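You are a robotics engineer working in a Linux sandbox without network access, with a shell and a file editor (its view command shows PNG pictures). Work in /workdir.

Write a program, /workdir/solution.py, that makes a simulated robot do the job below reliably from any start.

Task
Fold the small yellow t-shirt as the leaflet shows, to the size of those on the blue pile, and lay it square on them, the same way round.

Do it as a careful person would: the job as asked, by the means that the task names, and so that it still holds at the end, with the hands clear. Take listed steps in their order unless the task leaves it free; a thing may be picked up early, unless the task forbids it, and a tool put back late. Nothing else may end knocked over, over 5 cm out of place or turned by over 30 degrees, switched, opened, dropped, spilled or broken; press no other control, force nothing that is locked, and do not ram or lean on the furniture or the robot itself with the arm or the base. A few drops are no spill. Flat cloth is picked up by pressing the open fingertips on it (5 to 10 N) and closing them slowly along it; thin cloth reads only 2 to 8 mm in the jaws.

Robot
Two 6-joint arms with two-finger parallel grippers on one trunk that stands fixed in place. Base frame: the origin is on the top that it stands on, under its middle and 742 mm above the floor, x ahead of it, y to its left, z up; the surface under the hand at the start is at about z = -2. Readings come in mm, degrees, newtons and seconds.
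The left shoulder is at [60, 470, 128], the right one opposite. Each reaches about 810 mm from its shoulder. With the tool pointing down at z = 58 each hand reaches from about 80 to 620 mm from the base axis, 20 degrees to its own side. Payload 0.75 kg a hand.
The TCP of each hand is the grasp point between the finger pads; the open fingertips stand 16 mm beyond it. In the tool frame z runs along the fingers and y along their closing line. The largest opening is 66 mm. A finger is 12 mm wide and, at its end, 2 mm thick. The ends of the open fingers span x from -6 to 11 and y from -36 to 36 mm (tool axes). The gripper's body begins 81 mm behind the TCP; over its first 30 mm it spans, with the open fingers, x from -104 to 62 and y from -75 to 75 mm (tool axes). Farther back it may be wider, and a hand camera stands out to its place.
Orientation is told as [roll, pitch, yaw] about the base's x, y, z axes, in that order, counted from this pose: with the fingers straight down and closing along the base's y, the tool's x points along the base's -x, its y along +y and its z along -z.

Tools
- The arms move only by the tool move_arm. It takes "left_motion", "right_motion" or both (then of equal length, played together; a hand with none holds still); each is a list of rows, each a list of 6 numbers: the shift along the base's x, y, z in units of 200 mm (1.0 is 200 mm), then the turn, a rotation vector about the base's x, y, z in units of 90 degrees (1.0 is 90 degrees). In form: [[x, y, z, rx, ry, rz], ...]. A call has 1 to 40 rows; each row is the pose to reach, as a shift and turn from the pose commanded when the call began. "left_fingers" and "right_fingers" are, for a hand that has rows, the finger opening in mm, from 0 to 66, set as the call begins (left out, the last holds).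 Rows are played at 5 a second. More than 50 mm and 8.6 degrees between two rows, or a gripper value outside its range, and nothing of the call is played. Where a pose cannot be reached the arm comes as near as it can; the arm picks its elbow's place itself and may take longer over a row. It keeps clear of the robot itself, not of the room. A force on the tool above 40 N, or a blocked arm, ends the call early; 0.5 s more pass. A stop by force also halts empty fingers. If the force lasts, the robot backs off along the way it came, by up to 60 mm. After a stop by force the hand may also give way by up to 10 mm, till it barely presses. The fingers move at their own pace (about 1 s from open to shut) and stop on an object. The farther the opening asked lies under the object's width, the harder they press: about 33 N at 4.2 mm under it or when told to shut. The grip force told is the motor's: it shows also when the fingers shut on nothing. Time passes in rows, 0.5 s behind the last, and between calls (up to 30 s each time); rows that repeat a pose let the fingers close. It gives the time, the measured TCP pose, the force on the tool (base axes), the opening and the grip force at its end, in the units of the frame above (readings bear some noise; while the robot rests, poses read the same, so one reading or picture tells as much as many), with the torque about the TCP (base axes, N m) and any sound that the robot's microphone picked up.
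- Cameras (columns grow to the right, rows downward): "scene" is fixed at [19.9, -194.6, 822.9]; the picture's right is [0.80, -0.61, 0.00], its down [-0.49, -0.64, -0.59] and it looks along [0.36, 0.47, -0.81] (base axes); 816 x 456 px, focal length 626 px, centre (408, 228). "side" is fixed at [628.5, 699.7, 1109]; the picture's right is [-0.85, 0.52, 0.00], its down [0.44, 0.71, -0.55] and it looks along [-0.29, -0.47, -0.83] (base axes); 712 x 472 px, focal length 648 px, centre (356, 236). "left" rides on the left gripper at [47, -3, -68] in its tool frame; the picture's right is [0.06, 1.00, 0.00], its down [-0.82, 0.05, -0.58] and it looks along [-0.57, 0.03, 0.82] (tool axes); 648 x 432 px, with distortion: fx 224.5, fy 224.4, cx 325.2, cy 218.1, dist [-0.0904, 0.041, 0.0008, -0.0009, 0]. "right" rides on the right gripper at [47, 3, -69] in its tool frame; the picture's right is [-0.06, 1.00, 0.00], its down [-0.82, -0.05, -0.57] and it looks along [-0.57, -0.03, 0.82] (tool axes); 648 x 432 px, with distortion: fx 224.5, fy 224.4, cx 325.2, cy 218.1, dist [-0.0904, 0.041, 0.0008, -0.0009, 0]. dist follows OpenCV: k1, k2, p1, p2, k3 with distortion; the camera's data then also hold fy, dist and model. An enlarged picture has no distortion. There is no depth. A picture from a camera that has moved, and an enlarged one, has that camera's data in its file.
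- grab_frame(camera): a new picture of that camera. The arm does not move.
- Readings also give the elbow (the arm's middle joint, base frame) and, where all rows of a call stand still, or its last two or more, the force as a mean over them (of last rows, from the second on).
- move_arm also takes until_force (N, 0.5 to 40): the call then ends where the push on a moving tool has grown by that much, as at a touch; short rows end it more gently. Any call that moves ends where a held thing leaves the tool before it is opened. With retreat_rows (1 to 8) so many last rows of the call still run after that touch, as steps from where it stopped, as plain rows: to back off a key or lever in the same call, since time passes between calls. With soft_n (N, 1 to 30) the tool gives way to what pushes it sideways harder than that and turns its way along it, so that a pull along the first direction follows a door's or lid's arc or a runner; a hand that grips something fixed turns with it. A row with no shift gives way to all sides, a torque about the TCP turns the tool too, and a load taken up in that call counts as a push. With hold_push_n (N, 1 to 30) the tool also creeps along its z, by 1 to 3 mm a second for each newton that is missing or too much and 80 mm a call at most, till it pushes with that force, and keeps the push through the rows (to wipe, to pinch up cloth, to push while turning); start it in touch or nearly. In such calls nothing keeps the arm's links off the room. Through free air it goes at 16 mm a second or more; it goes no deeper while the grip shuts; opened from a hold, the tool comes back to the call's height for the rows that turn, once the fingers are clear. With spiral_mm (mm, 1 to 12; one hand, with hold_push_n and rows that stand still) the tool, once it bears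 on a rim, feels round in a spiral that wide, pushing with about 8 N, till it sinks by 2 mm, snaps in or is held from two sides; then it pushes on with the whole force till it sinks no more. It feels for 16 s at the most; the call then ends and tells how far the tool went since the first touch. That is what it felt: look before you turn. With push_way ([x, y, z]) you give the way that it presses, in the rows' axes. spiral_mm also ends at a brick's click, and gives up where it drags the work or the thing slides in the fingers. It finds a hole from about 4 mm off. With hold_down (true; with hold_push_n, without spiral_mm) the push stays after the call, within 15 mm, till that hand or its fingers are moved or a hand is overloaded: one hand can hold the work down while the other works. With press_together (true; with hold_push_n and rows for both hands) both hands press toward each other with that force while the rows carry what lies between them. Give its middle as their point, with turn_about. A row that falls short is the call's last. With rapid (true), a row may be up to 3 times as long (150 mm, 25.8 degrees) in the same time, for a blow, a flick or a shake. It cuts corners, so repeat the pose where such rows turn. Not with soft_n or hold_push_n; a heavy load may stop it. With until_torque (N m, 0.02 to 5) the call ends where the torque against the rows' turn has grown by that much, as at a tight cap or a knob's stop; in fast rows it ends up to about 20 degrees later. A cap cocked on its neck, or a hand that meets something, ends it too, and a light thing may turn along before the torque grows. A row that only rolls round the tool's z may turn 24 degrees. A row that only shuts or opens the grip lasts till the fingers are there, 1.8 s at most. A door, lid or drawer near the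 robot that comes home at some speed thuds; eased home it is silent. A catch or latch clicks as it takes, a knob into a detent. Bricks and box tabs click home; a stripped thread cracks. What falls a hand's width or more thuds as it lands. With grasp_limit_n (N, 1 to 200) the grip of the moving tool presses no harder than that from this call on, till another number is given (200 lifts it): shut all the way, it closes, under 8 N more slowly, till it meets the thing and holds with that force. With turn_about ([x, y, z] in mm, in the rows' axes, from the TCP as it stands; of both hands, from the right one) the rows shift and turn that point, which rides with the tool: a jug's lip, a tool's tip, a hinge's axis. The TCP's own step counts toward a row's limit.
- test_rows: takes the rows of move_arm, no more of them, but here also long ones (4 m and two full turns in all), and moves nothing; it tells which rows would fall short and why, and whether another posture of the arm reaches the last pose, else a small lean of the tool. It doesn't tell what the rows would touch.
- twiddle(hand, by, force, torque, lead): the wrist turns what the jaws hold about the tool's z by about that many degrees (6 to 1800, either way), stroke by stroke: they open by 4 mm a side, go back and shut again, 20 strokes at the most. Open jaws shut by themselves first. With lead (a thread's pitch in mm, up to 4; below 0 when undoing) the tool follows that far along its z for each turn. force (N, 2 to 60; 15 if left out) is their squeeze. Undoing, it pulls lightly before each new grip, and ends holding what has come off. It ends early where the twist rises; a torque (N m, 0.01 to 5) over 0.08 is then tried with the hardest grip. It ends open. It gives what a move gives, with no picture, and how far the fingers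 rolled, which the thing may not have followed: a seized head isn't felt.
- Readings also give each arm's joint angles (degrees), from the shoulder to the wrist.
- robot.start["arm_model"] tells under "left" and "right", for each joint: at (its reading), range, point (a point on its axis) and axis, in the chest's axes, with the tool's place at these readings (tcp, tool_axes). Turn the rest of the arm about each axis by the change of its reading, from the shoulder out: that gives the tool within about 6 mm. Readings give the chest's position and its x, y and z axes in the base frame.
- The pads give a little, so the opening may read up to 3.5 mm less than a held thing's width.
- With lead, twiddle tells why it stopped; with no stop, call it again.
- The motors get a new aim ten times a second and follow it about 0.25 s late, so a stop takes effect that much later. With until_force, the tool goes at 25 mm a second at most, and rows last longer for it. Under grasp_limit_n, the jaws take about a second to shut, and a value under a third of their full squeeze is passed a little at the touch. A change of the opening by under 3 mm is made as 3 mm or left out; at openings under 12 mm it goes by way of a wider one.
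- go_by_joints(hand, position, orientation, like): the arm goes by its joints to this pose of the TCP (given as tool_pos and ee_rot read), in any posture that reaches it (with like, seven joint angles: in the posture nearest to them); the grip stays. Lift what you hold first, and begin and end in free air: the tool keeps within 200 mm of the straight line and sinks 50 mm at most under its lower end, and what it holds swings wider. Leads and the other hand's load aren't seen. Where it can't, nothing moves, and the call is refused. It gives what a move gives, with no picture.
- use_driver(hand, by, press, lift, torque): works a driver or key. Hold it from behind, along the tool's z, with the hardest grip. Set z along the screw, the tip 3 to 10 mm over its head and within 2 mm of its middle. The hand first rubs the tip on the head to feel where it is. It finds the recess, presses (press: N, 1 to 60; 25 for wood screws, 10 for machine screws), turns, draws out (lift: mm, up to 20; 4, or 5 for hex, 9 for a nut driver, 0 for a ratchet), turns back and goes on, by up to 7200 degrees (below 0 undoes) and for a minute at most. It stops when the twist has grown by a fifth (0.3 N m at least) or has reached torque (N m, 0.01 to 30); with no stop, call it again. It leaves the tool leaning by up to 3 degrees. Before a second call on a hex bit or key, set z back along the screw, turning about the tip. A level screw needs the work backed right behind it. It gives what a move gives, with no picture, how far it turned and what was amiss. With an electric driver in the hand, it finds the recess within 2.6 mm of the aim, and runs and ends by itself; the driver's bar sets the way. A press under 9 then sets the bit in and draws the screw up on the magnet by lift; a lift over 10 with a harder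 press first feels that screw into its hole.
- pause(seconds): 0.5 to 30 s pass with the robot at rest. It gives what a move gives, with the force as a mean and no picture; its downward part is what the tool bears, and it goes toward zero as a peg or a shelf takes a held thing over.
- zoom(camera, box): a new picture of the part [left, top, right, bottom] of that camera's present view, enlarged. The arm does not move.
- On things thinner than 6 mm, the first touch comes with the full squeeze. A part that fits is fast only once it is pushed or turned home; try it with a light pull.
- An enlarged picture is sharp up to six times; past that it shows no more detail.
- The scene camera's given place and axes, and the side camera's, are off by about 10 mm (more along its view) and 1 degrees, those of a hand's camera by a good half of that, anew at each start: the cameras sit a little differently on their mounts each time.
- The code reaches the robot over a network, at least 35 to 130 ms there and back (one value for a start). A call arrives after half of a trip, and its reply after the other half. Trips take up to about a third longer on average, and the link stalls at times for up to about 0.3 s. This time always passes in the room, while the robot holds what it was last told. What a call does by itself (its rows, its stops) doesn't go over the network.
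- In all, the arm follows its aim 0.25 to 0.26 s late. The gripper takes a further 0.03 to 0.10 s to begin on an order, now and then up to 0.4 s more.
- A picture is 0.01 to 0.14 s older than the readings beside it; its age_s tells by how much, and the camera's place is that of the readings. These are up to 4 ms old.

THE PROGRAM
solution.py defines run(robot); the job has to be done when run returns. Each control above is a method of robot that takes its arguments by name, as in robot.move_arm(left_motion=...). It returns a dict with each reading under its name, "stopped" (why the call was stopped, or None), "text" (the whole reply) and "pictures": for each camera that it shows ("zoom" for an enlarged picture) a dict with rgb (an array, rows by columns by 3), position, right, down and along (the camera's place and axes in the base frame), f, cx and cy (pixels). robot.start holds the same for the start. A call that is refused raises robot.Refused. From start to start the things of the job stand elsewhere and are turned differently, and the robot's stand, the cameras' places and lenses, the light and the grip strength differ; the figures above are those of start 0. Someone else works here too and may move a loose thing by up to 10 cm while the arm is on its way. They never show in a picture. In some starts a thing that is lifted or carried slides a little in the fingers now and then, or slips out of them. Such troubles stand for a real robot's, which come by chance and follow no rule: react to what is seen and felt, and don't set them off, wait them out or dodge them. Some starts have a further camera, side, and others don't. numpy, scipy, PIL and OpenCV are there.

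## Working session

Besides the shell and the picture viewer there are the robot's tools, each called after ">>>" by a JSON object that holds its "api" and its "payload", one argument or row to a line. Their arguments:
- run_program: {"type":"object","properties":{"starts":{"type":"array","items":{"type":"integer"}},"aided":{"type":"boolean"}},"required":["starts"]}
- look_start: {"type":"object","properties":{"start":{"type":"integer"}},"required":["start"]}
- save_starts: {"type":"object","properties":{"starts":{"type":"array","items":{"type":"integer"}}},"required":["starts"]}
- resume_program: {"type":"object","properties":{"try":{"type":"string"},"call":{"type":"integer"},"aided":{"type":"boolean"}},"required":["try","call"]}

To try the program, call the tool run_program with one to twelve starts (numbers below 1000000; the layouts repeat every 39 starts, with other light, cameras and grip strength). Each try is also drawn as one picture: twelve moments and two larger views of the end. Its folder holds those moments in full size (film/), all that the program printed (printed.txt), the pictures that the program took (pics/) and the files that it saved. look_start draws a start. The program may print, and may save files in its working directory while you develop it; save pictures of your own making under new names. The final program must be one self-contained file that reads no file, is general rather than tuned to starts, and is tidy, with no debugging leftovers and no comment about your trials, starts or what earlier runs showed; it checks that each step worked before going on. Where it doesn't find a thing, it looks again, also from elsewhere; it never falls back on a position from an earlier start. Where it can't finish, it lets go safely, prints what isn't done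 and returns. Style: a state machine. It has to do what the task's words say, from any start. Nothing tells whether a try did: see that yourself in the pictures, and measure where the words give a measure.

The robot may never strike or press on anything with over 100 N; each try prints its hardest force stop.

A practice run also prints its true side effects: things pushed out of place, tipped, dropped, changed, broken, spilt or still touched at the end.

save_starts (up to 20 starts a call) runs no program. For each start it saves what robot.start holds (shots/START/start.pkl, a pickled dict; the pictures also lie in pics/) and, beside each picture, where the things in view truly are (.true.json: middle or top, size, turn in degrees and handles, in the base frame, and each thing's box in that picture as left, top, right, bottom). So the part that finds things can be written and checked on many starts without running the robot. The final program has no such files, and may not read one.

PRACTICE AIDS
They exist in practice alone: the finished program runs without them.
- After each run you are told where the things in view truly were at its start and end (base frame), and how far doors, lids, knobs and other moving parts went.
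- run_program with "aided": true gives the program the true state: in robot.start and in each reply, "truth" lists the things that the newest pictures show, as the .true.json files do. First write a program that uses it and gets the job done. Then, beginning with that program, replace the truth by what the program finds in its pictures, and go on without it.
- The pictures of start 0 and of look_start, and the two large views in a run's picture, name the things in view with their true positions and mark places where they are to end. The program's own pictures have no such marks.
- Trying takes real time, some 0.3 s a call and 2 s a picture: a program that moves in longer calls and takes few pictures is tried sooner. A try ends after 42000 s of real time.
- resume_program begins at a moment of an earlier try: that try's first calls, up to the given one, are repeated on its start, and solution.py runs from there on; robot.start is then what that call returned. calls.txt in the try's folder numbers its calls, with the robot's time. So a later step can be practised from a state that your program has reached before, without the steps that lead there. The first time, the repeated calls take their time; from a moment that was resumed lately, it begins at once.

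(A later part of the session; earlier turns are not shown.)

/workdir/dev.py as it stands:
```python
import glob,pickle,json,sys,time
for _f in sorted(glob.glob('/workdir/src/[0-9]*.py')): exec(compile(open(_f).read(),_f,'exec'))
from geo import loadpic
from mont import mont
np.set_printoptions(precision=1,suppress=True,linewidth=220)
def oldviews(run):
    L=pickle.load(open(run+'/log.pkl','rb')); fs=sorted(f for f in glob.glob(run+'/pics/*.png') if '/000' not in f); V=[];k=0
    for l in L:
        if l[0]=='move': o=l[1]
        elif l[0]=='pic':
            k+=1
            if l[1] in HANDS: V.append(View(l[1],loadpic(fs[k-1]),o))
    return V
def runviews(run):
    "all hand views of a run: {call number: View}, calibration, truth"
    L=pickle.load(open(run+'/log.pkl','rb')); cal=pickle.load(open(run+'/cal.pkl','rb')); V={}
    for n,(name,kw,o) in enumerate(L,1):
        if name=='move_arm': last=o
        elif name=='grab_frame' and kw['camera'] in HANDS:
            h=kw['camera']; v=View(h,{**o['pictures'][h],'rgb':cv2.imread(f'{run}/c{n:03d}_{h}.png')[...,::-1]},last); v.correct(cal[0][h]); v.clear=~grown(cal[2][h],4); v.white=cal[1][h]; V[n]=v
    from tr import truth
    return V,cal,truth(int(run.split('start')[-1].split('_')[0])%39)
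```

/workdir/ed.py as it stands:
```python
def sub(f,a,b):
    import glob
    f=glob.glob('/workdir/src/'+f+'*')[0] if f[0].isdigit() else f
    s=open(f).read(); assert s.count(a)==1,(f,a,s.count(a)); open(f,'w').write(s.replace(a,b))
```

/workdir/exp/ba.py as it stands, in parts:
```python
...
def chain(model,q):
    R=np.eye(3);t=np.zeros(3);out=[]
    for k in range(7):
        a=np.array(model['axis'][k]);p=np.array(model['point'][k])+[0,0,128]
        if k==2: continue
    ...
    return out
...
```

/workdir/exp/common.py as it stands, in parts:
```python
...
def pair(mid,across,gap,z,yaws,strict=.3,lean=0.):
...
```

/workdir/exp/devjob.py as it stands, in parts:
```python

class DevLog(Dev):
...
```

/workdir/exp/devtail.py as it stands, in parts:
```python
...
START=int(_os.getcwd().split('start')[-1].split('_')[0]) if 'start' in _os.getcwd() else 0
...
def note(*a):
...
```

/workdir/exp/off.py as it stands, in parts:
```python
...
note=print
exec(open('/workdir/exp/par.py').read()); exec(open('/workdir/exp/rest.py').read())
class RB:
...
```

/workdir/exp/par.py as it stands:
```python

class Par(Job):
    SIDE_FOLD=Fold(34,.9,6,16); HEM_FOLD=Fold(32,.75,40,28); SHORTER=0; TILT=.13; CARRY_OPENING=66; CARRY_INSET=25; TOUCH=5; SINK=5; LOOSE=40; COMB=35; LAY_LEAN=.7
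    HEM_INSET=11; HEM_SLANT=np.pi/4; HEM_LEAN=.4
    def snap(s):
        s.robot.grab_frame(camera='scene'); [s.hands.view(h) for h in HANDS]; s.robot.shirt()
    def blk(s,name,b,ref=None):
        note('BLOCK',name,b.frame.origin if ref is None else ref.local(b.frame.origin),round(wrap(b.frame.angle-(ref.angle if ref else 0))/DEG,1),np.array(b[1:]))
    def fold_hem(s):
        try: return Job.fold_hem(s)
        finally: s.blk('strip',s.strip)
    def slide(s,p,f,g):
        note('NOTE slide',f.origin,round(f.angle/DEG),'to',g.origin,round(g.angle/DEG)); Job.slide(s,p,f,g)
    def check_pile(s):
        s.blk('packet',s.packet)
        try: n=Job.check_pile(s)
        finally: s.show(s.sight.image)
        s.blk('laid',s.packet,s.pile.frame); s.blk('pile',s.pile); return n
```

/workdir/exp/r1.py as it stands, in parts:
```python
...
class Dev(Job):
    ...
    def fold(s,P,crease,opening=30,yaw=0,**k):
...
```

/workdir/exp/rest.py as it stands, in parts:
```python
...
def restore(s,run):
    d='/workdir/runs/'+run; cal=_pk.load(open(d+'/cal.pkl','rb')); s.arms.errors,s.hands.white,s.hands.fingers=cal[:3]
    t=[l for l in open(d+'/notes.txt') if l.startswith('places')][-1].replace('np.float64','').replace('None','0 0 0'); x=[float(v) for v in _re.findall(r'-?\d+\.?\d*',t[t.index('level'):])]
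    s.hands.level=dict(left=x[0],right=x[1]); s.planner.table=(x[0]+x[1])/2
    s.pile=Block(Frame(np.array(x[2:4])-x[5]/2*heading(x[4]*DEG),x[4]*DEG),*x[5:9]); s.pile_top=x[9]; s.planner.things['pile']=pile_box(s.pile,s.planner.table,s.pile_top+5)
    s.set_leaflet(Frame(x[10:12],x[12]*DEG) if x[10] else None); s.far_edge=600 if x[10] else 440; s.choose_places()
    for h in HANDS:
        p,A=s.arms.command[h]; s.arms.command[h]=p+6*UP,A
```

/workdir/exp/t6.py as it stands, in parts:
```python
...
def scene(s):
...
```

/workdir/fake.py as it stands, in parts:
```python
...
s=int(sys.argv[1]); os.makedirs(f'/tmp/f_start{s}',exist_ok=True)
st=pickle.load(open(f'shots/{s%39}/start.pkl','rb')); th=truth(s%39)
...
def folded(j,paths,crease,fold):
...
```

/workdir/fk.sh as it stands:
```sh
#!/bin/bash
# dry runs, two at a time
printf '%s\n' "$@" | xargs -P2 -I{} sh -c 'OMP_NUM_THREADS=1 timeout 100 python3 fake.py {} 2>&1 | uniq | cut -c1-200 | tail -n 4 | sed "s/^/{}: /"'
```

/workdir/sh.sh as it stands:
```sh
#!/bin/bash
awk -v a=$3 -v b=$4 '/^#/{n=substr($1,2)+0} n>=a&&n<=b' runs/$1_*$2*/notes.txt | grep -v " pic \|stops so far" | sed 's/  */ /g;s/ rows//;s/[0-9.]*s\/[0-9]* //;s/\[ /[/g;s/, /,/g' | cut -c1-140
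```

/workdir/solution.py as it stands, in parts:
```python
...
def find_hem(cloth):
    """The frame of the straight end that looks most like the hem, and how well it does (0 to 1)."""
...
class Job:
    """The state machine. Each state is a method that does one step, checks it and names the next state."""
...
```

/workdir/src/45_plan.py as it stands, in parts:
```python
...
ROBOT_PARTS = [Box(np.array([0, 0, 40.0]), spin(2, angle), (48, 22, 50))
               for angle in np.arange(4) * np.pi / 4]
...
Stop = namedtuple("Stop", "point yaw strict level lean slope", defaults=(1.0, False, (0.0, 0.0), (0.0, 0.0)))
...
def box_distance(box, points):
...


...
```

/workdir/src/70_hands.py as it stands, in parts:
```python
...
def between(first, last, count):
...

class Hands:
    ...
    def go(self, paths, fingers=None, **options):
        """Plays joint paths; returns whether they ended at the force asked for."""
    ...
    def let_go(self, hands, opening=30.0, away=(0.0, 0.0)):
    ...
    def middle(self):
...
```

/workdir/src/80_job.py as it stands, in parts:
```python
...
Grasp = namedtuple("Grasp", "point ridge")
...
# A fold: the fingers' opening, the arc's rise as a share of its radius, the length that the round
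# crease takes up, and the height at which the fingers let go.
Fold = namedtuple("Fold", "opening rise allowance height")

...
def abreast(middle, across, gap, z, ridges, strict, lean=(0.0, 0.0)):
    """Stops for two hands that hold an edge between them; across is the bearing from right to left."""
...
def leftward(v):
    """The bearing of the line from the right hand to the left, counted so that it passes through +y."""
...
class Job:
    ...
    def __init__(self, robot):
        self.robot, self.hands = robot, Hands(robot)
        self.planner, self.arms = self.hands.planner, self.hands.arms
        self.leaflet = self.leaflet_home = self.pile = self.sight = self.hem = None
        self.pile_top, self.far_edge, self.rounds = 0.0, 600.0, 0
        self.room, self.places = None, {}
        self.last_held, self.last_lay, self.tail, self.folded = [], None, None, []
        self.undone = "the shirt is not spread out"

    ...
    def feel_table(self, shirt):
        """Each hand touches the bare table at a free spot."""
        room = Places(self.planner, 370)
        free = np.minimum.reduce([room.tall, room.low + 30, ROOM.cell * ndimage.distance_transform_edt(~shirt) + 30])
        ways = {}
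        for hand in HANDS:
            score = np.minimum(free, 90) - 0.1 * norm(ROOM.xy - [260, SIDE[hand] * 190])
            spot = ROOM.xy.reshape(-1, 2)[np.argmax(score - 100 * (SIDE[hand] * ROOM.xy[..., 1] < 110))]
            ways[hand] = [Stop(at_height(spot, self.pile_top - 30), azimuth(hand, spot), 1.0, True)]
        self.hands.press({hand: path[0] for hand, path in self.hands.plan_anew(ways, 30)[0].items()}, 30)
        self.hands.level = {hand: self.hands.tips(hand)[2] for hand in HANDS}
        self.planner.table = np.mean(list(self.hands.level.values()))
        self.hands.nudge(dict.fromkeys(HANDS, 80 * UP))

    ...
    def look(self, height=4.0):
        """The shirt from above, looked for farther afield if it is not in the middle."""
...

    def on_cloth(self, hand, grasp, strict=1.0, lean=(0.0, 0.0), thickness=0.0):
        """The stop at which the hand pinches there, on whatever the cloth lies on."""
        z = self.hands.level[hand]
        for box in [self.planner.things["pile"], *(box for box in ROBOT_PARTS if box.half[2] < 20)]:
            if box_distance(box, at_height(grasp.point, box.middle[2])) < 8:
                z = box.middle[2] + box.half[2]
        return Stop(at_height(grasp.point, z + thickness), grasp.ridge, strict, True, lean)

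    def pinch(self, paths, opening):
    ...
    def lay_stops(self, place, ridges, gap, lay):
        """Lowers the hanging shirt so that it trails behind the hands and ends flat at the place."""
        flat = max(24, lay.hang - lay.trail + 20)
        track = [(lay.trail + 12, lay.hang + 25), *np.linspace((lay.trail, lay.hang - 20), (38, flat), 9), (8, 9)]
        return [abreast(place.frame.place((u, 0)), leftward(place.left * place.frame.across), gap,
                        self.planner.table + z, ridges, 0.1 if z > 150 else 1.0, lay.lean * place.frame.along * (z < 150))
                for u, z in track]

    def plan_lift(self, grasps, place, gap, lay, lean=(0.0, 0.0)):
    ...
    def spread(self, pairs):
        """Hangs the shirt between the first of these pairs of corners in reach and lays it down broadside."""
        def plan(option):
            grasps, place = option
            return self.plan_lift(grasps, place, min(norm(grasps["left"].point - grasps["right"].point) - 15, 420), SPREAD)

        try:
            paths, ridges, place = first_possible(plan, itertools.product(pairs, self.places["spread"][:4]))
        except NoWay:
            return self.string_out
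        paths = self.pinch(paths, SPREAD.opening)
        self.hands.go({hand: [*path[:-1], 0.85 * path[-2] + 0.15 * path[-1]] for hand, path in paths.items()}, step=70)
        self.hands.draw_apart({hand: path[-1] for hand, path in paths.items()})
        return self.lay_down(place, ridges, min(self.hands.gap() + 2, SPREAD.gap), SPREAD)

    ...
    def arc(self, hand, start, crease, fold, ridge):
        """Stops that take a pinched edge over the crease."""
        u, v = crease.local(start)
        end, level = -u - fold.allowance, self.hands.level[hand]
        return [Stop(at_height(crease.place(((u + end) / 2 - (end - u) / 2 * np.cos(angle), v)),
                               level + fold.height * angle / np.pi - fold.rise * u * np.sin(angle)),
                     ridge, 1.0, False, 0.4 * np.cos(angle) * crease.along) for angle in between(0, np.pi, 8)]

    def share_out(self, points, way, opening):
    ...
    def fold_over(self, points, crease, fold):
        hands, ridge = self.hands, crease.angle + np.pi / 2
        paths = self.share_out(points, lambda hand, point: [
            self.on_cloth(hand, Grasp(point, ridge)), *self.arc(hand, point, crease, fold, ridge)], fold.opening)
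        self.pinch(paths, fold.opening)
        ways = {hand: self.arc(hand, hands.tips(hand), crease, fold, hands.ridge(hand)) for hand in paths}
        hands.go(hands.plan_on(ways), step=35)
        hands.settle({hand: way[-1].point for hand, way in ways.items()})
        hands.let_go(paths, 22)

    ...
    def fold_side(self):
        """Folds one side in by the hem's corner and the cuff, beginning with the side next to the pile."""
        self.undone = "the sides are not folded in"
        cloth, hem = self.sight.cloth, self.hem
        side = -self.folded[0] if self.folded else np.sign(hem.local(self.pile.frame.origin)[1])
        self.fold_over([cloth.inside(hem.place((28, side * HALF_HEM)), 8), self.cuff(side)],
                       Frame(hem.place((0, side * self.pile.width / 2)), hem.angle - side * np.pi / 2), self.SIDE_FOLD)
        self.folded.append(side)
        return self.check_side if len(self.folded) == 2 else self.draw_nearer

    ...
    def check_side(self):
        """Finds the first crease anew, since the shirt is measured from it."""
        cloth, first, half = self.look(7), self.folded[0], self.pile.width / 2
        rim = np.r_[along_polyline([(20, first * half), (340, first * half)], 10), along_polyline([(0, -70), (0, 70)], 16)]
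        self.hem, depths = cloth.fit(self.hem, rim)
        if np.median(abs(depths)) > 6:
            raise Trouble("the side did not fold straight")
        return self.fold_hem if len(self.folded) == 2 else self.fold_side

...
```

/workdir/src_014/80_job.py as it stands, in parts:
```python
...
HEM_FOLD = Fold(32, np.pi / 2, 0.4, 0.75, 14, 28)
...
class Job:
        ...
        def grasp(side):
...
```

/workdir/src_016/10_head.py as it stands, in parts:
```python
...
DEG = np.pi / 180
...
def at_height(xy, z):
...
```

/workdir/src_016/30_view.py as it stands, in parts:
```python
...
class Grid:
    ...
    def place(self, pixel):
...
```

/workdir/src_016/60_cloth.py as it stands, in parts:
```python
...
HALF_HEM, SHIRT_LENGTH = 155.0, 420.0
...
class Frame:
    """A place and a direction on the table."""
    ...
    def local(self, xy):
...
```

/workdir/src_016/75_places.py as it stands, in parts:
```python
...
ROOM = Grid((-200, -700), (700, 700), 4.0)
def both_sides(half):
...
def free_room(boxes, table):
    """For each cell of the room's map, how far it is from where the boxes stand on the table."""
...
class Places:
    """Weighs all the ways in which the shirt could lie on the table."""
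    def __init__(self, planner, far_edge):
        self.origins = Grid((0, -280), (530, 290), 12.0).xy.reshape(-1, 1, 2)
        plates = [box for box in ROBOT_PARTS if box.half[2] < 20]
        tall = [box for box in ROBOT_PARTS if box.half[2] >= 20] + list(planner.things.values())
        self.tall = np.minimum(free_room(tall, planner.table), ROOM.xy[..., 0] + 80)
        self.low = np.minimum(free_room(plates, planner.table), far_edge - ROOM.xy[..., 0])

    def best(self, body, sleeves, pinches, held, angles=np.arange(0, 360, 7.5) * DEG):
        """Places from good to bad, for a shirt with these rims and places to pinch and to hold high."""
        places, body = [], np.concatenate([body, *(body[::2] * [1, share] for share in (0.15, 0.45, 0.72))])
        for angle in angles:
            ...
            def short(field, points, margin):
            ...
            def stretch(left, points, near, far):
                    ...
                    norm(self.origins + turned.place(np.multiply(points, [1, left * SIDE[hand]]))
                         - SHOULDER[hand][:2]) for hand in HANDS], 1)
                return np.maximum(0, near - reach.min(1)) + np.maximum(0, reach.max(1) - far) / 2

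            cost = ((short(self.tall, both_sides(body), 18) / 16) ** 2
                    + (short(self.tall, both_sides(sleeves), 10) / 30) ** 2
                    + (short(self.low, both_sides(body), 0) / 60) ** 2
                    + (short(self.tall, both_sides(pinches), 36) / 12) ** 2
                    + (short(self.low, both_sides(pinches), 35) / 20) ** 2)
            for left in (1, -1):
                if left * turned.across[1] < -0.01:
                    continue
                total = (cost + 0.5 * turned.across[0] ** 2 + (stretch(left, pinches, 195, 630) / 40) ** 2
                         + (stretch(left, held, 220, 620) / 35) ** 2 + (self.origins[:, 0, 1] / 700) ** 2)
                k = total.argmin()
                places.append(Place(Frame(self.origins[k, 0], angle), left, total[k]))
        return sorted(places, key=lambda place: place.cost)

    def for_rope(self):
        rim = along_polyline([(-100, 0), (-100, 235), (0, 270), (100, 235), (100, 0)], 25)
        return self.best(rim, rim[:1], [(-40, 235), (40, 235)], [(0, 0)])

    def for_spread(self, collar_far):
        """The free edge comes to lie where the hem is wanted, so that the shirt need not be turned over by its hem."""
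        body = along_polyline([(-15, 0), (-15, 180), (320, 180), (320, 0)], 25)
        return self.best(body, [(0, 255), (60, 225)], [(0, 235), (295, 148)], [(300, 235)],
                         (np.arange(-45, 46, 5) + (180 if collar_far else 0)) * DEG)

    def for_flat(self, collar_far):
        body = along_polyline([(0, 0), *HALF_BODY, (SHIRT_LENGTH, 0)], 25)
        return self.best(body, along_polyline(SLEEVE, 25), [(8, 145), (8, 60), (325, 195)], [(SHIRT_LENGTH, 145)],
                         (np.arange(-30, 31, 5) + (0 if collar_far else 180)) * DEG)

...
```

View /workdir/v/a.png

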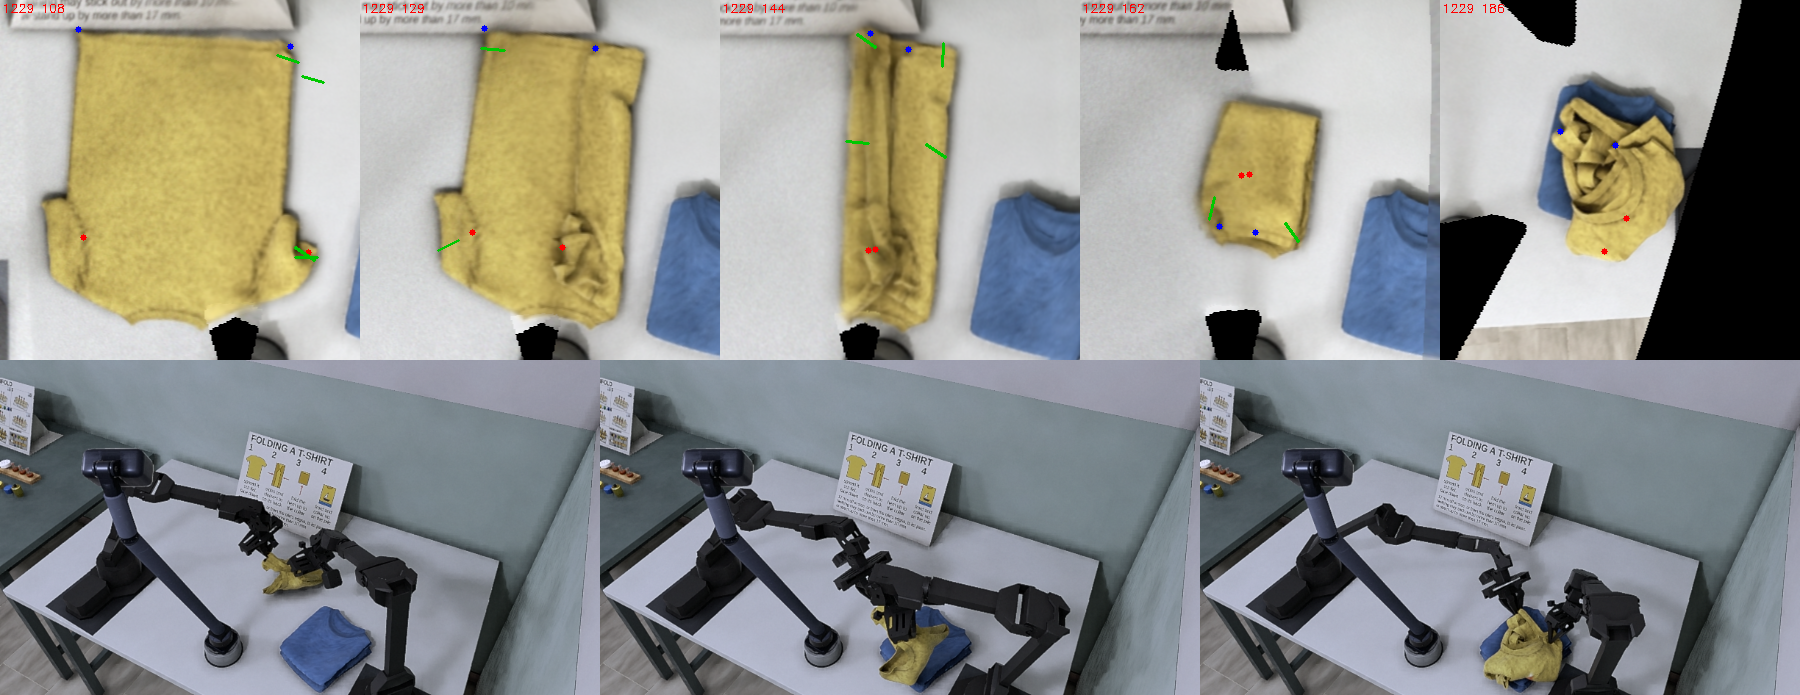

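```bash
cd /workdir; python3 - <<'E'
from ed import sub
sub('75','''        tall = [box for box in ROBOT_PARTS if box.half[2] >= 20] + list(planner.things.values())
        self.tall = np.minimum(free_room(tall, planner.table), ROOM.xy[..., 0] + 80)
        self.low = np.minimum(free_room(plates, planner.table), far_edge - ROOM.xy[..., 0])

    def best(self, body, sleeves, pinches, held, angles=np.arange(0, 360, 7.5) * DEG):
        """Places from good to bad, for a shirt with these rims and places to pinch and to hold high."""
''','''        hard = [box for box in ROBOT_PARTS if box.half[2] >= 20] + [planner.things["leaflet"]]
        self.hard = free_room(hard, planner.table)
        self.tall = np.minimum.reduce([self.hard, free_room([planner.things["pile"]], planner.table),
                                       ROOM.xy[..., 0] + 80])
        self.low = np.minimum(free_room(plates, planner.table), -far_edge.local(ROOM.xy)[..., 0])

    def best(self, body, sleeves, pinches, held, track, angles=np.arange(0, 360, 7.5) * DEG):
        """Places from good to bad, for a shirt with these rims and places to pinch, hold high and hold low."""
''')
sub('75','''                    + (short(self.low, both_sides(pinches), 35) / 20) ** 2)
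''','''                    + (short(self.low, both_sides(pinches + track), 35) / 20) ** 2
                    + (short(self.tall, both_sides(track), 30) / 30) ** 2
                    + (short(self.hard, both_sides(track), track_room) / 8) ** 2)
''')
sub('75','''                         + (stretch(left, held, 220, 620) / 35) ** 2 + (self.origins[:, 0, 1] / 700) ** 2)
''','''                         + (stretch(left, held, 220, 620) / 35) ** 2 + (stretch(left, track, 185, 680) / 12) ** 2
                         + (self.origins[:, 0, 1] / 700) ** 2)
''')
sub('75','held, track, angles','held, track, track_room, angles')
sub('75','[(-40, 235), (40, 235)], [(0, 0)])','[(-40, 235), (40, 235)], [(0, 0)], [(0, 235)], 36)')
sub('75','''[(0, 235), (295, 148)], [(300, 235)],
''','''[(295, 148)], [(300, 235)], [(5, 235), (45, 235), (85, 235)], 70,
''')
sub('75','''[(SHIRT_LENGTH, 145)],
                         (np''','''[(SHIRT_LENGTH, 145)],
                         [(8, 145)], 0, (np''')
sub('80','self.pile_top, self.far_edge, self.rounds = 0.0, 600.0, 0','self.pile_top, self.far_edge, self.rounds = 0.0, Frame((600, 0), 0.0), 0')
sub('80','Places(self.planner, 370)','Places(self.planner, Frame((370, 0), 0.0))')
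sub('80','self.places["spread"][:4]','self.places["spread"][:8]')
sub('80','''    def on_cloth(self, hand, grasp, strict=1.0, lean=(0.0, 0.0), thickness=0.0):
        """The stop at which the hand pinches there, on whatever the cloth lies on."""
        z = self.hands.level[hand]
        for box in [self.planner.things["pile"], *(box for box in ROBOT_PARTS if box.half[2] < 20)]:
            if box_distance(box, at_height(grasp.point, box.middle[2])) < 8:
                z = box.middle[2] + box.half[2]
        return Stop(at_height(grasp.point, z + thickness), grasp.ridge, strict, True, lean)
''','''    def ground(self, hand, point, reach=8):
        """The height of what cloth lies on around this point: the table, the pile or an arm's foot plate."""
        boxes = [self.planner.things["pile"], *(box for box in ROBOT_PARTS if box.half[2] < 20)]
        return max([self.hands.level[hand], *(box.middle[2] + box.half[2] for box in boxes
                                              if box_distance(box, at_height(point, box.middle[2])) < reach)])

    def on_cloth(self, hand, grasp, strict=1.0, lean=(0.0, 0.0)):
        return Stop(at_height(grasp.point, self.ground(hand, grasp.point)), grasp.ridge, strict, True, lean)
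''')
sub('80','''        return [abreast(place.frame.place((u, 0)), leftward(place.left * place.frame.across), gap,
                        self.planner.table + z, ridges, 0.1 if z > 150 else 1.0, lay.lean * place.frame.along * (z < 150))
                for u, z in track]
''','''        pairs = [abreast(place.frame.place((u, 0)), leftward(place.left * place.frame.across), gap,
                         self.planner.table + z, ridges, 0.1 if z > 150 else 1.0, lay.lean * place.frame.along * (z < 150))
                 for u, z in track]
        for hand, stop in itertools.chain(*(pair.items() for pair in pairs)):
            stop.point[2] = max(stop.point[2], self.ground(hand, stop.point, 25) + 9)
        return pairs
''')
sub('exp/rest.py','s.far_edge=600 if x[10] else 440','s.far_edge=Frame((600 if x[10] else 450,0),0.)')
# folds
sub('80','''        u, v = crease.local(start)
        end, level = -u - fold.allowance, self.hands.level[hand]
        return [Stop(at_height(crease.place(((u + end) / 2 - (end - u) / 2 * np.cos(angle), v)),
                               level + fold.height * angle / np.pi - fold.rise * u * np.sin(angle)),
                     ridge, 1.0, False, 0.4 * np.cos(angle) * crease.along) for angle in between(0, np.pi, 8)]
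''','''        u, v = crease.local(start)
        radius, level = -u - fold.allowance / 2, self.hands.level[hand]
        return [Stop(at_height(crease.place((u + radius * (1 - np.cos(angle)), v)),
                               level + fold.height * angle / np.pi + fold.rise * radius * np.sin(angle)),
                     ridge, 1.0, False, (0.5 * np.cos(angle) - 0.2) * crease.along) for angle in between(0, np.pi, 8)]
''')
sub('80','self.on_cloth(hand, Grasp(point, ridge)), *self.arc','self.on_cloth(hand, Grasp(point, ridge), 3.0), *self.arc')
sub('80','hands.let_go(paths, 22)','hands.let_go(paths, 22, fold.comb * crease.along)')
sub('80','"opening rise allowance height")','"opening rise allowance height comb")')
sub('80','''crease takes up, and the height at which the fingers let go.''','''crease takes up, the height at which the fingers let go, and how far they then stroke on.''')
sub('80','Frame(hem.place((0, side * self.pile.width / 2))','Frame(hem.place((0, side * (self.pile.width - self.NARROWER) / 2))')
sub('80','self.look(7), self.folded[0], self.pile.width / 2','self.look(7), self.folded[0], (self.pile.width - self.NARROWER) / 2')
sub('exp/par.py','SIDE_FOLD=Fold(34,.9,6,16); HEM_FOLD=Fold(32,.75,40,28);','SIDE_FOLD=Fold(34,.75,40,18,25); HEM_FOLD=Fold(32,.8,40,28,25); NARROWER=12;')
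E
cat folds.py; python3 folds.py 016; cat exp/t8.py; sed -n 60,100p fake.py
```

```text
# folds.py RUN: for each side/hem fold: hand travel, neck and corner shifts, widths
exec(open('/workdir/exp/off.py').read())
for d in sorted(glob.glob(f'runs/{sys.argv[1]}_*')):
    if len(sys.argv)>2 and d.split('start')[-1] not in sys.argv[2:]: continue
    L=pickle.load(open(d+'/log.pkl','rb'))
    if not os.path.exists(d+'/cal.pkl'): continue
    e=pickle.load(open(d+'/cal.pkl','rb'))[0]; ns=sorted(int(f[-7:-4]) for f in glob.glob(d+'/o*.pkl')); n=0; fl=[]
    for l in open(d+'/notes.txt'):
        if l[0]=='#': n=int(l.split()[0][1:])
        if l.startswith('ROUND') and 'fold_side' in l: fl.append(n)
    class j: dir=d
    for f in fl:
        k=ns.index(f); print(d[-4:],f)
        for a,b in zip(ns[k:k+2],ns[k+1:k+3]):
            c=see(j,a); t0=j.truth
            if a==f: F=find_hem(c)[0]
            c=see(j,b); t1=j.truth; P=[]
            for nm,kw,o in L[a:b]:
                if nm=='move_arm' and all(o[h+'_gripper_width']<12 for h in HANDS): P.append([forward(h,inverse(h,*read_pose(o,h))+e[h][:6])[0] for h in HANDS]); w=[o[h+'_gripper_width'] for h in HANDS]
            if not P: continue
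            G=Frame(t1['neck'][:2],F.angle); u,v=G.local(c.rim).T
            print('  from',*np.int_(F.local(P[0])),'to',*np.int_(F.local(P[-1])),w,'neck',np.int_(F.local(t0['neck'])),np.int_(F.local(t1['neck'])),'hem',*np.int_(F.local(t0['own_corners'][:2])),'>',*np.int_(F.local(t1['own_corners'][:2])),'w',[int(np.ptp(v[abs(u+x)<4])) for x in (380,290,200,120,50) if (abs(u+x)<4).any()],'neck off',int((v[abs(u+50)<4].max(initial=-999)+v[abs(u+50)<4].min(initial=999))/2),'top',t1['top_z'])
1210 93
  from [315 188] [ 42 136] to [317  -6] [43 43] [4.2, 3.6] neck [417   0] [421  74] hem [  -3 -155] [ 70 124] > [-7 -4] [ 78 190] w [231, 222, 271, 285, 190] neck off -26 top 35.0
  from [ 281 -133] [ 7 -6] to [326  83] [26 74] [2.1, 2.3] neck [421  74] [418  58] hem [-7 -4] [ 78 190] > [ 7 74] [ 74 176] w [154, 154, 156, 156, 160] neck off -10 top 41.0
1211 104
  from [ 24 147] [326 178] to [25 31] [325   3] [2.2, 3.6] neck [412  -4] [411  96] hem [   1 -162] [  2 148] > [ 16 -51] [ 24 100] w [227, 222, 212, 274, 293] neck off -86 top 32.0
  from [ 32 -44] [ 342 -134] to [35 38] [356  86] [2.8, 2.0] neck [411  96] [413  80] hem [ 16 -51] [ 24 100] > [17 29] [26 85] w [147, 161, 156, 157, 157] neck off -13 top 34.0
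1212 126
  from [ 32 146] [318 202] to [31 34] [314 -25] [4.2, 5.0] neck [399  30] [395  51] hem [  -1 -145] [ 24 160] > [ -10 -127] [26 42] w [213, 220, 214, 272, 243] neck off -76 top 36.0
1213 113
  from [327 168] [ 35 149] to [322  -9] [29 36] [2.8, 2.6] neck [420 -12] [385  95] hem [   0 -152] [ 15 154] > [-19 -84] [-18  61] w [232, 225, 232, 304, 270] neck off -59 top 32.0
  from [  1 -77] [ 297 -135] to [-7  0] [269 119] [2.4, 3.1] neck [385  95] [385  81] hem [-19 -84] [-18  61] > [-39  14] [-15  48] w [161, 140, 132, 128, 109] neck off 19 top 34.0
1213 248
  from [331 163] [ 29 142] to [326  -7] [26 39] [3.3, 2.3] neck [411   6] [380 118] hem [   1 -133] [  5 148] > [-21 -61] [-18 132] w [231, 234, 244, 288, 267] neck off -62 top 29.0
  from [ 12 -71] [310 -75] to [ 0 13] [282 108] [2.5, 4.4] neck [380 118] [385 108] hem [-21 -61] [-18 132] > [-38  45] [-17 111] w [159, 153, 151, 140, 125] neck off 6 top 46.0
1215 114
  from [331 194] [ 32 131] to [334  -7] [33 51] [2.9, 3.1] neck [414   1] [421  99] hem [  11 -146] [ 30 137] > [  5 -16] [ 46 162] w [232, 217, 219, 310, 216] neck off -40 top 35.0
  from [ 304 -124] [ 11 -20] to [325 102] [18 54] [4.3, 3.1] neck [421  99] [412  86] hem [  5 -16] [ 46 162] > [21 40] [ 40 148] w [157, 157, 160, 156, 157] neck off -12 top 39.0
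1227 129
  from [341 204] [ 33 138] to [337 -32] [33 46] [2.5, 2.8] neck [418  -6] [388  41] hem [   4 -151] [ 32 146] > [-43 -10] [  3 157] w [234, 240, 279, 280, 188] neck off -12 top 28.0
  from [ 228 -133] [-36 -15] to [279  57] [-8 86] [3.4, 2.5] neck [388  41] [380  43] hem [-43 -10] [  3 157] > [-16  97] [ -5 144] w [139, 163, 165, 169, 171] neck off -2 top 36.0
1229 108
  from [ 25 153] [321 192] to [27 25] [324 -10] [2.4, 2.2] neck [417 -14] [407 117] hem [  -7 -163] [  6 155] > [-18  -7] [  3 160] w [231, 226, 240, 271, 250] neck off -30 top 31.0
  from [11  6] [307 -48] to [14 85] [315 118] [2.2, 3.4] neck [407 117] [411  99] hem [-18  -7] [  3 160] > [-16  86] [  5 143] w [142, 136, 133, 135, 135] neck off 29 top 59.0
1233 115
  from [ 27 139] [330 183] to [27 44] [332   2] [3.0, 4.1] neck [424 -17] [424  85] hem [   9 -157] [ 21 155] > [-1  3] [ 22 169] w [247, 238, 232, 318, 220] neck off -25 top 36.0
  from [ 289 -119] [16  5] to [338 103] [ 37 103] [3.0, 2.5] neck [424  85] [419  62] hem [-1  3] [ 22 169] > [12 89] [ 14 162] w [142, 153, 153, 157, 165] neck off 9 top 33.0
exec(open('exp/t6.py').read().split("if __name__")[0])
import os
class RB:
    start=pickle.load(open('shots/0/start.pkl','rb')); Refused=KeyError
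def job(s):
    pile,leaf=scene(s)
    if pile is None: return None
    j=Job(RB); j.pile=pile; j.pile_top=34; j.hands.level=dict(left=0,right=0); P=j.planner; P.things['pile']=pile_box(pile,0,39); j.far_edge=600 if leaf else 435
    j.set_leaflet(leaf and Frame((500,leaf.origin[1]),0))
    f=f'/tmp/pl{s}.pkl'
    j.room=Places(P,j.far_edge)
    if os.path.exists(f): o,a=pickle.load(open(f,'rb'))
    else: p=j.room.for_flat(pile.frame.along[0]<0)[0].frame; o,a=p.origin,p.angle; pickle.dump((o,a),open(f,'wb'))
    j.hem=Frame(o,a); side=np.sign(j.hem.local(pile.frame.origin)[1]); j.r0=far_reach(j.hem,side)
    if j.r0>690: j.hem=j.room.nearer(j.hem,side)
    j.r1=far_reach(j.hem,side); return j
if __name__=='__main__':
  for s in map(int,sys.argv[1:]):
    j=job(s)
    if not j: continue
    j.CARRY_LEAN=.5; j.OVER=10; j.LAY_END=10; j.CARRY_INSET=10; out=[]
    for j.CARRY_RIDGE,g in((0,(62,-62)),(np.pi/2,(75,-75)),(0,(35,-75)),(0,(75,-35))):
        st=j.carry_stops(Block(Frame(j.hem.place((203,0)),j.hem.angle),217,178,0,0),g); P=j.planner; G=[]
        og=Planner.gaps; P.gaps=lambda *a:(G.append(og(P,*a)),np.zeros(3))[1]
        try: c=P.plan(by_hand(st),{},{},40)[1]; out.append(f'{c:.1f}{G[0].round().astype(int)}')
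        except NoWay as e: out.append(str(e)[:12])
    print(s,np.int_(j.pile.frame.place((109,0))),round(j.pile.frame.angle/DEG),int(j.r0),int(j.r1),*out)
            a,A=G['read_pose'](st,camera); b,B=G['read_pose'](s.o,camera)
            p['position']=b+B@A.T@(q['position']-a)
            for k in('right','down','along'): p[k]=B@A.T@q[k]
            v=G['View'](camera,p,s.o); yy,xx=np.mgrid[:432:2,:648:2]; px=np.c_[xx.ravel(),yy.ravel()]+.5; im=np.zeros((216,324,3),np.uint8)+200
            def paint(poly,z,c): im[MAP.sample(np.float32(MAP.fill(poly)),v.on_level(px,z)).reshape(216,324)>.5]=c
            paint(PF.place(sym([(-109,89),(88,89),(109,45)])),34,(60,100,170)); z=50 if np.abs(W['shape'].mean(0)-PF.origin).max()<60 else 4; paint(W['shape'],z,(200,170,60))
            if W['print'] is not None: paint(W['print']+np.array([(-20,-20),(20,0),(-20,20)]),z,(60,70,120))
            im=im.repeat(2,0).repeat(2,1); im[200:,200:240]=0; im[200:,400:440]=0; p['rgb']=im
        return dict(pictures={camera:p})
G['Arms'].pressed=lambda *a:None
r=R(); G['run'](r); print(s,s%39,'time',round(r.o['time']))
```

```bash
cd /workdir; cat > mk.sh <<'E'
#!/bin/sh
cat src/[0-9]*.py exp/par.py exp/rest.py exp/$1.py exp/devjob.py exp/devtail.py > solution.py
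E
cat > exp/r3.py <<'E'
class Dev(Par):
    TILT=.14; CARRY_INSET=27
    def run(s):
        if '/tmp/f_' in _os.getcwd(): return Job.run(s)
        restore(s,'016_start%d'%START); s.hem=find_hem(s.look())[0]; st=s.fold_side
        while st!=s.finish: note('NOTE',st.__name__); st=st()
E
./mk.sh r3; ./fk.sh 1229 1216 1221 1212; grep -h "TROUBLE\|Trace\|places" /tmp/f_start{1229,1216,1221,1212}/notes.txt | cut -c1-220 | uniq
```

```text
1229: 1229 20 time 303
1216: 1216 7 time 273
1221: 1221 12 time 266
1212: 1212 3 time 262
places {'rope': (array([240., 128.]), 172, np.float64(0.0)), 'spread': (array([ 0., 68.]), -10, np.float64(8.5)), 'flat': (array([324., 116.]), 185, np.float64(7.7))} level {'left': np.float64(-2.0201002231029292), 'righ
places {'rope': (array([384.,  -4.]), 188, np.float64(0.0)), 'spread': (array([144., 128.]), -15, np.float64(0.1)), 'flat': (array([480.,  80.]), 175, np.float64(0.1))} level {'left': np.float64(-2.0201002231029292), 'ri
places {'rope': (array([228., 200.]), 165, np.float64(1.3)), 'spread': (array([ 240., -256.]), 15, np.float64(25.0)), 'flat': (array([312.,  44.]), 165, np.float64(8.6))} level {'left': np.float64(-0.08051773675839513), 
places {'rope': (array([336.,  -4.]), 0, np.float64(0.0)), 'spread': (array([168., 284.]), -15, np.float64(0.6)), 'flat': (array([456.,  56.]), 165, np.float64(3.3))} level {'left': np.float64(-0.08051773675839513), 'rig
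places {'rope': (array([384.,  -4.]), 188, np.float64(0.1)), 'spread': (array([120., 116.]), -15, np.float64(3.9)), 'flat': (array([456., 116.]), 180, np.float64(1.9))} level {'left': np.float64(-1.9705539178243328), 'ri
places {'rope': (array([240., 200.]), 150, np.float64(1.7)), 'spread': (array([36., 44.]), 20, np.float64(7.3)), 'flat': (array([324., 152.]), 190, np.float64(7.5))} level {'left': np.float64(-2.229199867092234), 'right'
places {'rope': (array([204., 164.]), 90, np.float64(1.2)), 'spread': (array([168., 284.]), -15, np.float64(2.9)), 'flat': (array([444., 152.]), 185, np.float64(4.3))} level {'left': np.float64(-2.229199867092234), 'righ
```

>>> {"api": "resume_program", "payload": {
  "try": "016_start1229",
  "call": 108,
  "aided": true
}}

```text
start 1229: the program ran to its end; ended at 261 s after 86 calls; force stops 0; side effects: none; picture: runs/017_start1229/film.png
truly, at the start (base frame, mm): small yellow t-shirt middle [204.0, 126.0, 21.0], its own corners (two of the hem, then the upper outer ends) [[151.0, 110.0, 2.0], [209.0, 131.0, 1.0], [228.0, 59.0, 1.0], [177.0, 246.0, 1.0]], the middle of its top edge [255.0, 154.0, 1.0], 22% lying open; leaflet middle [481.0, 126.0, 132.0], turned -103.0 degrees; folded blue t-shirt middle [153.0, -246.0, 31.0], turned -105.0 degrees; folded blue t-shirt middle [149.0, -252.0, 10.0], turned -107.0 degrees
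truly, at the end (base frame, mm): small yellow t-shirt middle [137.0, -261.0, 58.0], its own corners (two of the hem, then the upper outer ends) [[236.0, -253.0, 52.0], [232.0, -327.0, 65.0], [124.0, -241.0, 75.0], [135.0, -277.0, 46.0]], the middle of its top edge [223.0, -225.0, 61.0], 23% lying open; folded blue t-shirt middle [162.0, -244.0, 31.0], turned -108.0 degrees; folded blue t-shirt middle [156.0, -247.0, 10.0], turned -111.0 degrees
```

```bash
cd /workdir; cat > st.py <<'E'
# st.py RUN START : map crops in one row, scene pictures below
import sys,os,glob,cv2,numpy as np
r,s=sys.argv[1:3]; n=len(glob.glob(f'runs/{r}_start{s}/o*.pkl'))
os.system(f'G=1 T=1 W={os.environ.get("W",480)} O=v/a.png python3 crop.py {r} 5 360 {s}/0-999')
a=cv2.imread('v/a.png'); x0,y0=map(int,os.environ.get('XY','230,170').split(','))
ims=[cv2.resize(cv2.imread(f)[y0:y0+260,x0:x0+390],(600,400),interpolation=cv2.INTER_CUBIC) for f in sorted(glob.glob(f'runs/{r}_start{s}/c*scene.png'))]
while len(ims)%3: ims.append(ims[0]*0)
cv2.imwrite('v/a.png',np.vstack([a]+[np.hstack(ims[i:i+3]) for i in range(0,len(ims),3)]))
E
python3 st.py 017 1229; ./sh.sh 017 1229 0 220
```

```text
places {'rope': (array([396.,-4.]),0,np.float64(0.0)),'spread': (array([144.,128.]),-15,np.float64(0.1)),'flat': (array([480.,92.]),180,np.f
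#1 3 l:[226 225 360] F[-1.3 2.3 -2.7] w65.7/0 r:[218 -166 362] F[-2.4 -2. -2.3] w66.0/0 
#4 3 l:[309 451 356] F[2.1 -0.1 4.1] w65.7/0 r:[313 -375 363] F[2.4 0.6 1.7] w66.0/0 
#7 4 l:[164 242 358] F[-1.3 2. -4.1] w65.7/0 r:[166 -166 363] F[-0.7 -2.2 -3. ] w66.0/0 
 truth own [[511,262,7],[485,-56,6],[176,-84,2],[199,254,1]] neck [80.0,129.0,1.0] open 0.94 top 28.0 {}
NOTE fold_side
#10 11 l:[455 -55 34] F[1. -1.3 0.9] w33.8/0 r:[158 -78 38] F[0.2 0.2 0.7] w34.0/0 
#11 4 l:[468 -57 6] F[-2.8 1.8 10.8] w33.8/1 r:[165 -71 5] F[-0.4 -1.4 16.3] w34.0/0 
#12 1 l:[465 -51 6] F[4.6 -6.1 9.2] w2.2/32 r:[164 -76 6] F[1. 1.2 6.9] w4.6/10 
#13 16 l:[453 43 12] F[4.6 -3.4 2.1] w2.1/33 r:[168 110 29] F[-1.3 -4.9 -0.4] w4.3/9 
#14 1 l:[472 41 33] F[-5.5 3.9 0.2] w2.1/33 r:[175 119 23] F[-1.4 -6. -0.2] w4.3/8 
#15 1 l:[474 42 33] F[-4.1 3.7 0.7] w22.1/0 r:[175 120 23] F[-0.7 -6. -0.9] w22.3/0 
#16 3 l:[474 69 71] F[-0.7 -0.2 -2.1] w22.1/0 r:[171 104 36] F[0.2 -0.7 -1.7] w22.3/0 
NOTE draw_nearer
NOTE slide [498.1 98.8] 177 to [490. -45.] 177
#17 25 l:[163 59 47] F[0.4 -0.5 1.5] w25.1/0 r:[439 47 48] F[1. 0.2 1.5] w22.3/0 
#18 4 l:[176 54 7] F[-1.2 2. 3.8] w22.9/0 r:[448 50 9] F[-0.1 1.6 8.2] w22.2/0 
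#19 1 l:[176 54 7] F[-1.1 1.5 8.6] w22.9/0 
#20 12 l:[169 -85 10] F[-0.2 5.1 4.3] w22.9/0 r:[435 -92 7] F[3.7 5. 5.1] w22.5/1 
#21 2 l:[167 -81 35] F[0.1 0.1 -1.3] w23.1/0 r:[433 -97 52] F[0. -0.1 -0.9] w22.3/0 
NOTE check_side
#22 11 l:[226 217 364] F[1.5 -1.3 3.4] w66.0/0 r:[213 -166 388] F[0.8 0.6 1.3] w66.0/0 
#25 3 l:[305 453 368] F[2.4 0. 2.8] w66.0/0 r:[307 -375 383] F[2.6 0.1 2.7] w66.0/0 
 truth own [[497,135,5],[472,-133,19],[198,-22,13],[213,139,0]] neck [90.0,-20.0,1.0] open 0.7 top 42.0 {}
NOTE fold_side
#28 11 l:[463 118 47] F[1.4 -1.1 0.8] w34.0/0 r:[215 168 51] F[0.4 0.2 0.8] w34.0/0 
#29 4 l:[475 114 3] F[0.7 -0.5 3.1] w34.0/0 r:[222 177 9] F[-0.4 1.9 2.4] w34.0/0 
#30 1 l:[476 113 3] F[1.4 0.3 10.6] w33.8/0 r:[223 178 8] F[0. 0.6 3.7] w34.0/1 
#31 1 r:[224 178 8] F[-1.4 -4.5 8.2] w34.0/0 
#32 1 l:[475 111 3] F[1.5 -3.3 10.4] w2.5/33 r:[226 178 8] F[0.5 -1.4 8. ] w3.3/33 
#33 15 l:[450 2 27] F[-4.1 4.2 0.1] w2.4/33 r:[211 -27 25] F[0.6 3.3 1. ] w3.1/34 
#34 1 l:[461 -5 18] F[-4.4 6.2 -1.1] w2.4/33 r:[214 -27 25] F[-1.6 -2.3 0.9] w3.1/33 
#35 1 l:[463 -5 18] F[-4.7 6. 0.5] w22.3/0 r:[215 -27 26] F[-1.4 -1.5 1.4] w22.2/0 
#36 3 l:[439 4 28] F[-0.5 0.8 -1.9] w22.3/0 r:[211 -54 80] F[-0.2 -0.2 -1.5] w22.2/0 
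NOTE check_side
#37 8 l:[227 220 371] F[2.2 -2.2 3.9] w66.0/0 r:[222 -165 378] F[-0.4 -1.4 -1.6] w65.5/0 
#40 3 l:[305 454 375] F[2.1 0.2 3.6] w66.0/0 r:[315 -374 373] F[2.8 -0.4 1.9] w65.5/0 
#43 4 l:[160 244 377] F[-0.9 2.4 -4.4] w66.0/0 r:[169 -163 376] F[-1.7 -2.2 -3.8] w65.5/0 
 truth own [[486,-24,19],[482,-115,19],[197,-10,10],[196,-37,33]] neck [85.0,-13.0,1.0] open 0.44 top 40.0 {}
NOTE fold_hem
#46 16 l:[475 28 54] F[0.4 -1.4 0.4] w31.9/0 r:[469 -99 52] F[1.1 0.6 0.6] w31.5/0 
#47 4 l:[489 23 12] F[0.1 -0.9 2.8] w31.9/0 r:[475 -97 9] F[0.4 0.2 2. ] w31.5/0 
#48 1 l:[490 21 11] F[0.7 -0.2 5.9] w31.9/0 r:[475 -97 8] F[0.5 1. 4.5] w31.6/0 
#49 1 r:[476 -96 7] F[0.1 -0.1 6.6] w31.6/1 
#50 1 l:[490 21 10] F[0.9 -0.5 7. ] w3.1/33 r:[473 -95 8] F[-2.2 -0.4 7.1] w2.5/33 
#51 19 l:[118 29 42] F[-0.1 -1.2 1.3] w3.1/34 r:[136 -87 45] F[-0.8 0.6 1.6] w2.2/33 
#52 1 l:[126 29 33] F[-0.7 0.3 0.8] w3.1/33 r:[139 -86 36] F[-0.7 -0.1 1.7] w2.2/33 
#53 1 l:[126 29 33] F[0.5 1.2 0.1] w22.1/0 r:[139 -87 35] F[0.4 0.4 1.5] w22.3/0 
#54 3 l:[101 36 79] F[-0.2 0.3 -1.8] w22.1/0 r:[112 -92 85] F[-0.5 0.5 -1.6] w22.3/0 
BLOCK strip [492.8 -33.2] 178.6 [423.2 150.3 11.8 17.6]
NOTE draw_clear
NOTE slide [285.4 -28.2] 179 to [385.4 -30.6] 179
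#55 11 l:[231 31 49] F[-0.4 -0.6 1.5] w25.1/0 r:[241 -83 55] F[0.7 1.2 1.7] w22.3/0 
#56 4 l:[243 26 11] F[-0.2 -0.3 11.1] w23.2/0 r:[244 -79 15] F[-0.5 0. 3.3] w22.2/0 
#57 1 r:[245 -78 14] F[0.6 -1. 11.9] w24.6/0 
#58 8 l:[340 26 11] F[-4.3 4.3 4.4] w23.1/0 r:[338 -78 14] F[-5.4 -3. 9.5] w23.8/0 
#59 2 l:[339 31 42] F[-0.9 0.1 -2.7] w23.1/0 r:[339 -86 45] F[-0.2 0.6 -1.3] w24.0/0 
NOTE carry_to_pile
#60 13 l:[275 417 269] F[1.9 -0.3 1.6] w65.8/0 r:[141 -239 358] F[-0.2 -0.8 1.3] w66.0/0 
#62 6 l:[223 228 369] F[-1.1 0.6 -4.2] w65.8/0 r:[217 -164 370] F[-1.5 -1.5 -2.6] w66.0/0 
 truth own [[197,-14,3],[208,-105,6],[295,-5,9],[293,-34,32]] neck [181.0,-14.0,1.0] open 0.24 top 52.0 {}
#65 10 l:[183 30 53] F[0.7 -0.7 1.5] w65.8/0 r:[214 -86 56] F[0.1 1.5 1.8] w66.0/0 
#66 4 l:[195 28 12] F[0.3 -0.9 2.8] w65.8/0 r:[219 -83 14] F[0. 0.5 3. ] w66.0/0 
#67 1 l:[195 26 12] F[-0.1 1.4 8.9] w65.7/0 r:[219 -83 12] F[-0.1 -0.1 4.3] w66.0/0 
#68 1 r:[220 -82 11] F[-0.1 0. 6.2] w65.8/0 
#69 1 l:[196 27 10] F[-0.3 -0.1 9.7] w6.5/24 r:[222 -80 12] F[0. 5.3 8.8] w7.6/19 
#70 10 l:[251 35 96] F[-0.3 -2.8 -0.8] w6.1/23 r:[270 -87 111] F[-0.1 4.2 -2.8] w7.0/16 
 truth own [[246,-16,106],[265,-94,118],[285,-30,33],[305,-60,61]] neck [244.0,-5.0,103.0] open 0.16 top 142.0 {}
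#74 15 l:[52 -157 246] F[-1.7 2.4 -3.7] w6.0/24 r:[22 -276 250] F[0.6 6.3 0.4] w7.0/16 
 truth own [[24,-194,258],[26,-271,262],[49,-236,170],[80,-261,198]] neck [32.0,-195.0,250.0] open 0.1 top 289.0 {}
#78 23 l:[192 -200 64] F[-4. 5.5 2.6] w6.1/24 r:[177 -310 71] F[1.1 1.1 1. ] w6.9/16 
 !! the right wrist leant on something,up to 5 N
#79 1 l:[210 -203 63] F[-4.8 5.1 1.7] w6.1/24 r:[179 -310 62] F[1.4 2. 3. ] w6.9/16 
 truth own [[190,-241,84],[185,-316,74],[125,-245,77],[133,-277,46]] neck [194.0,-237.0,74.0] open 0.18 top 93.0 {}
#83 1 l:[216 -201 63] F[-0.1 0.4 1.1] w40.0/0 r:[180 -312 61] F[-1.3 -0.9 1.9] w39.8/0 
#84 3 l:[237 -172 59] F[-0.2 0.1 -2.3] w40.2/0 r:[212 -324 118] F[-0.3 -0.3 -2.3] w39.9/0 
NOTE check_pile
BLOCK packet [390. -19.8] -177.2 [222.3 158.6 10.5 4.8]
#85 11 l:[275 415 267] F[2.1 -1.2 2.4] w66.0/0 r:[144 -235 351] F[0. 0. -1.5] w65.8/0 
 truth own [[236,-253,52],[232,-327,65],[124,-241,75],[135,-277,46]] neck [223.0,-225.0,61.0] open 0.23 top 88.0 {}
BLOCK laid [29.4 -33.1] 7.2 [183.1 176.9 24.5 51.6]
BLOCK pile [43.1 -218.7] -15.2 [215.9 176.1 5. 5.3]
```

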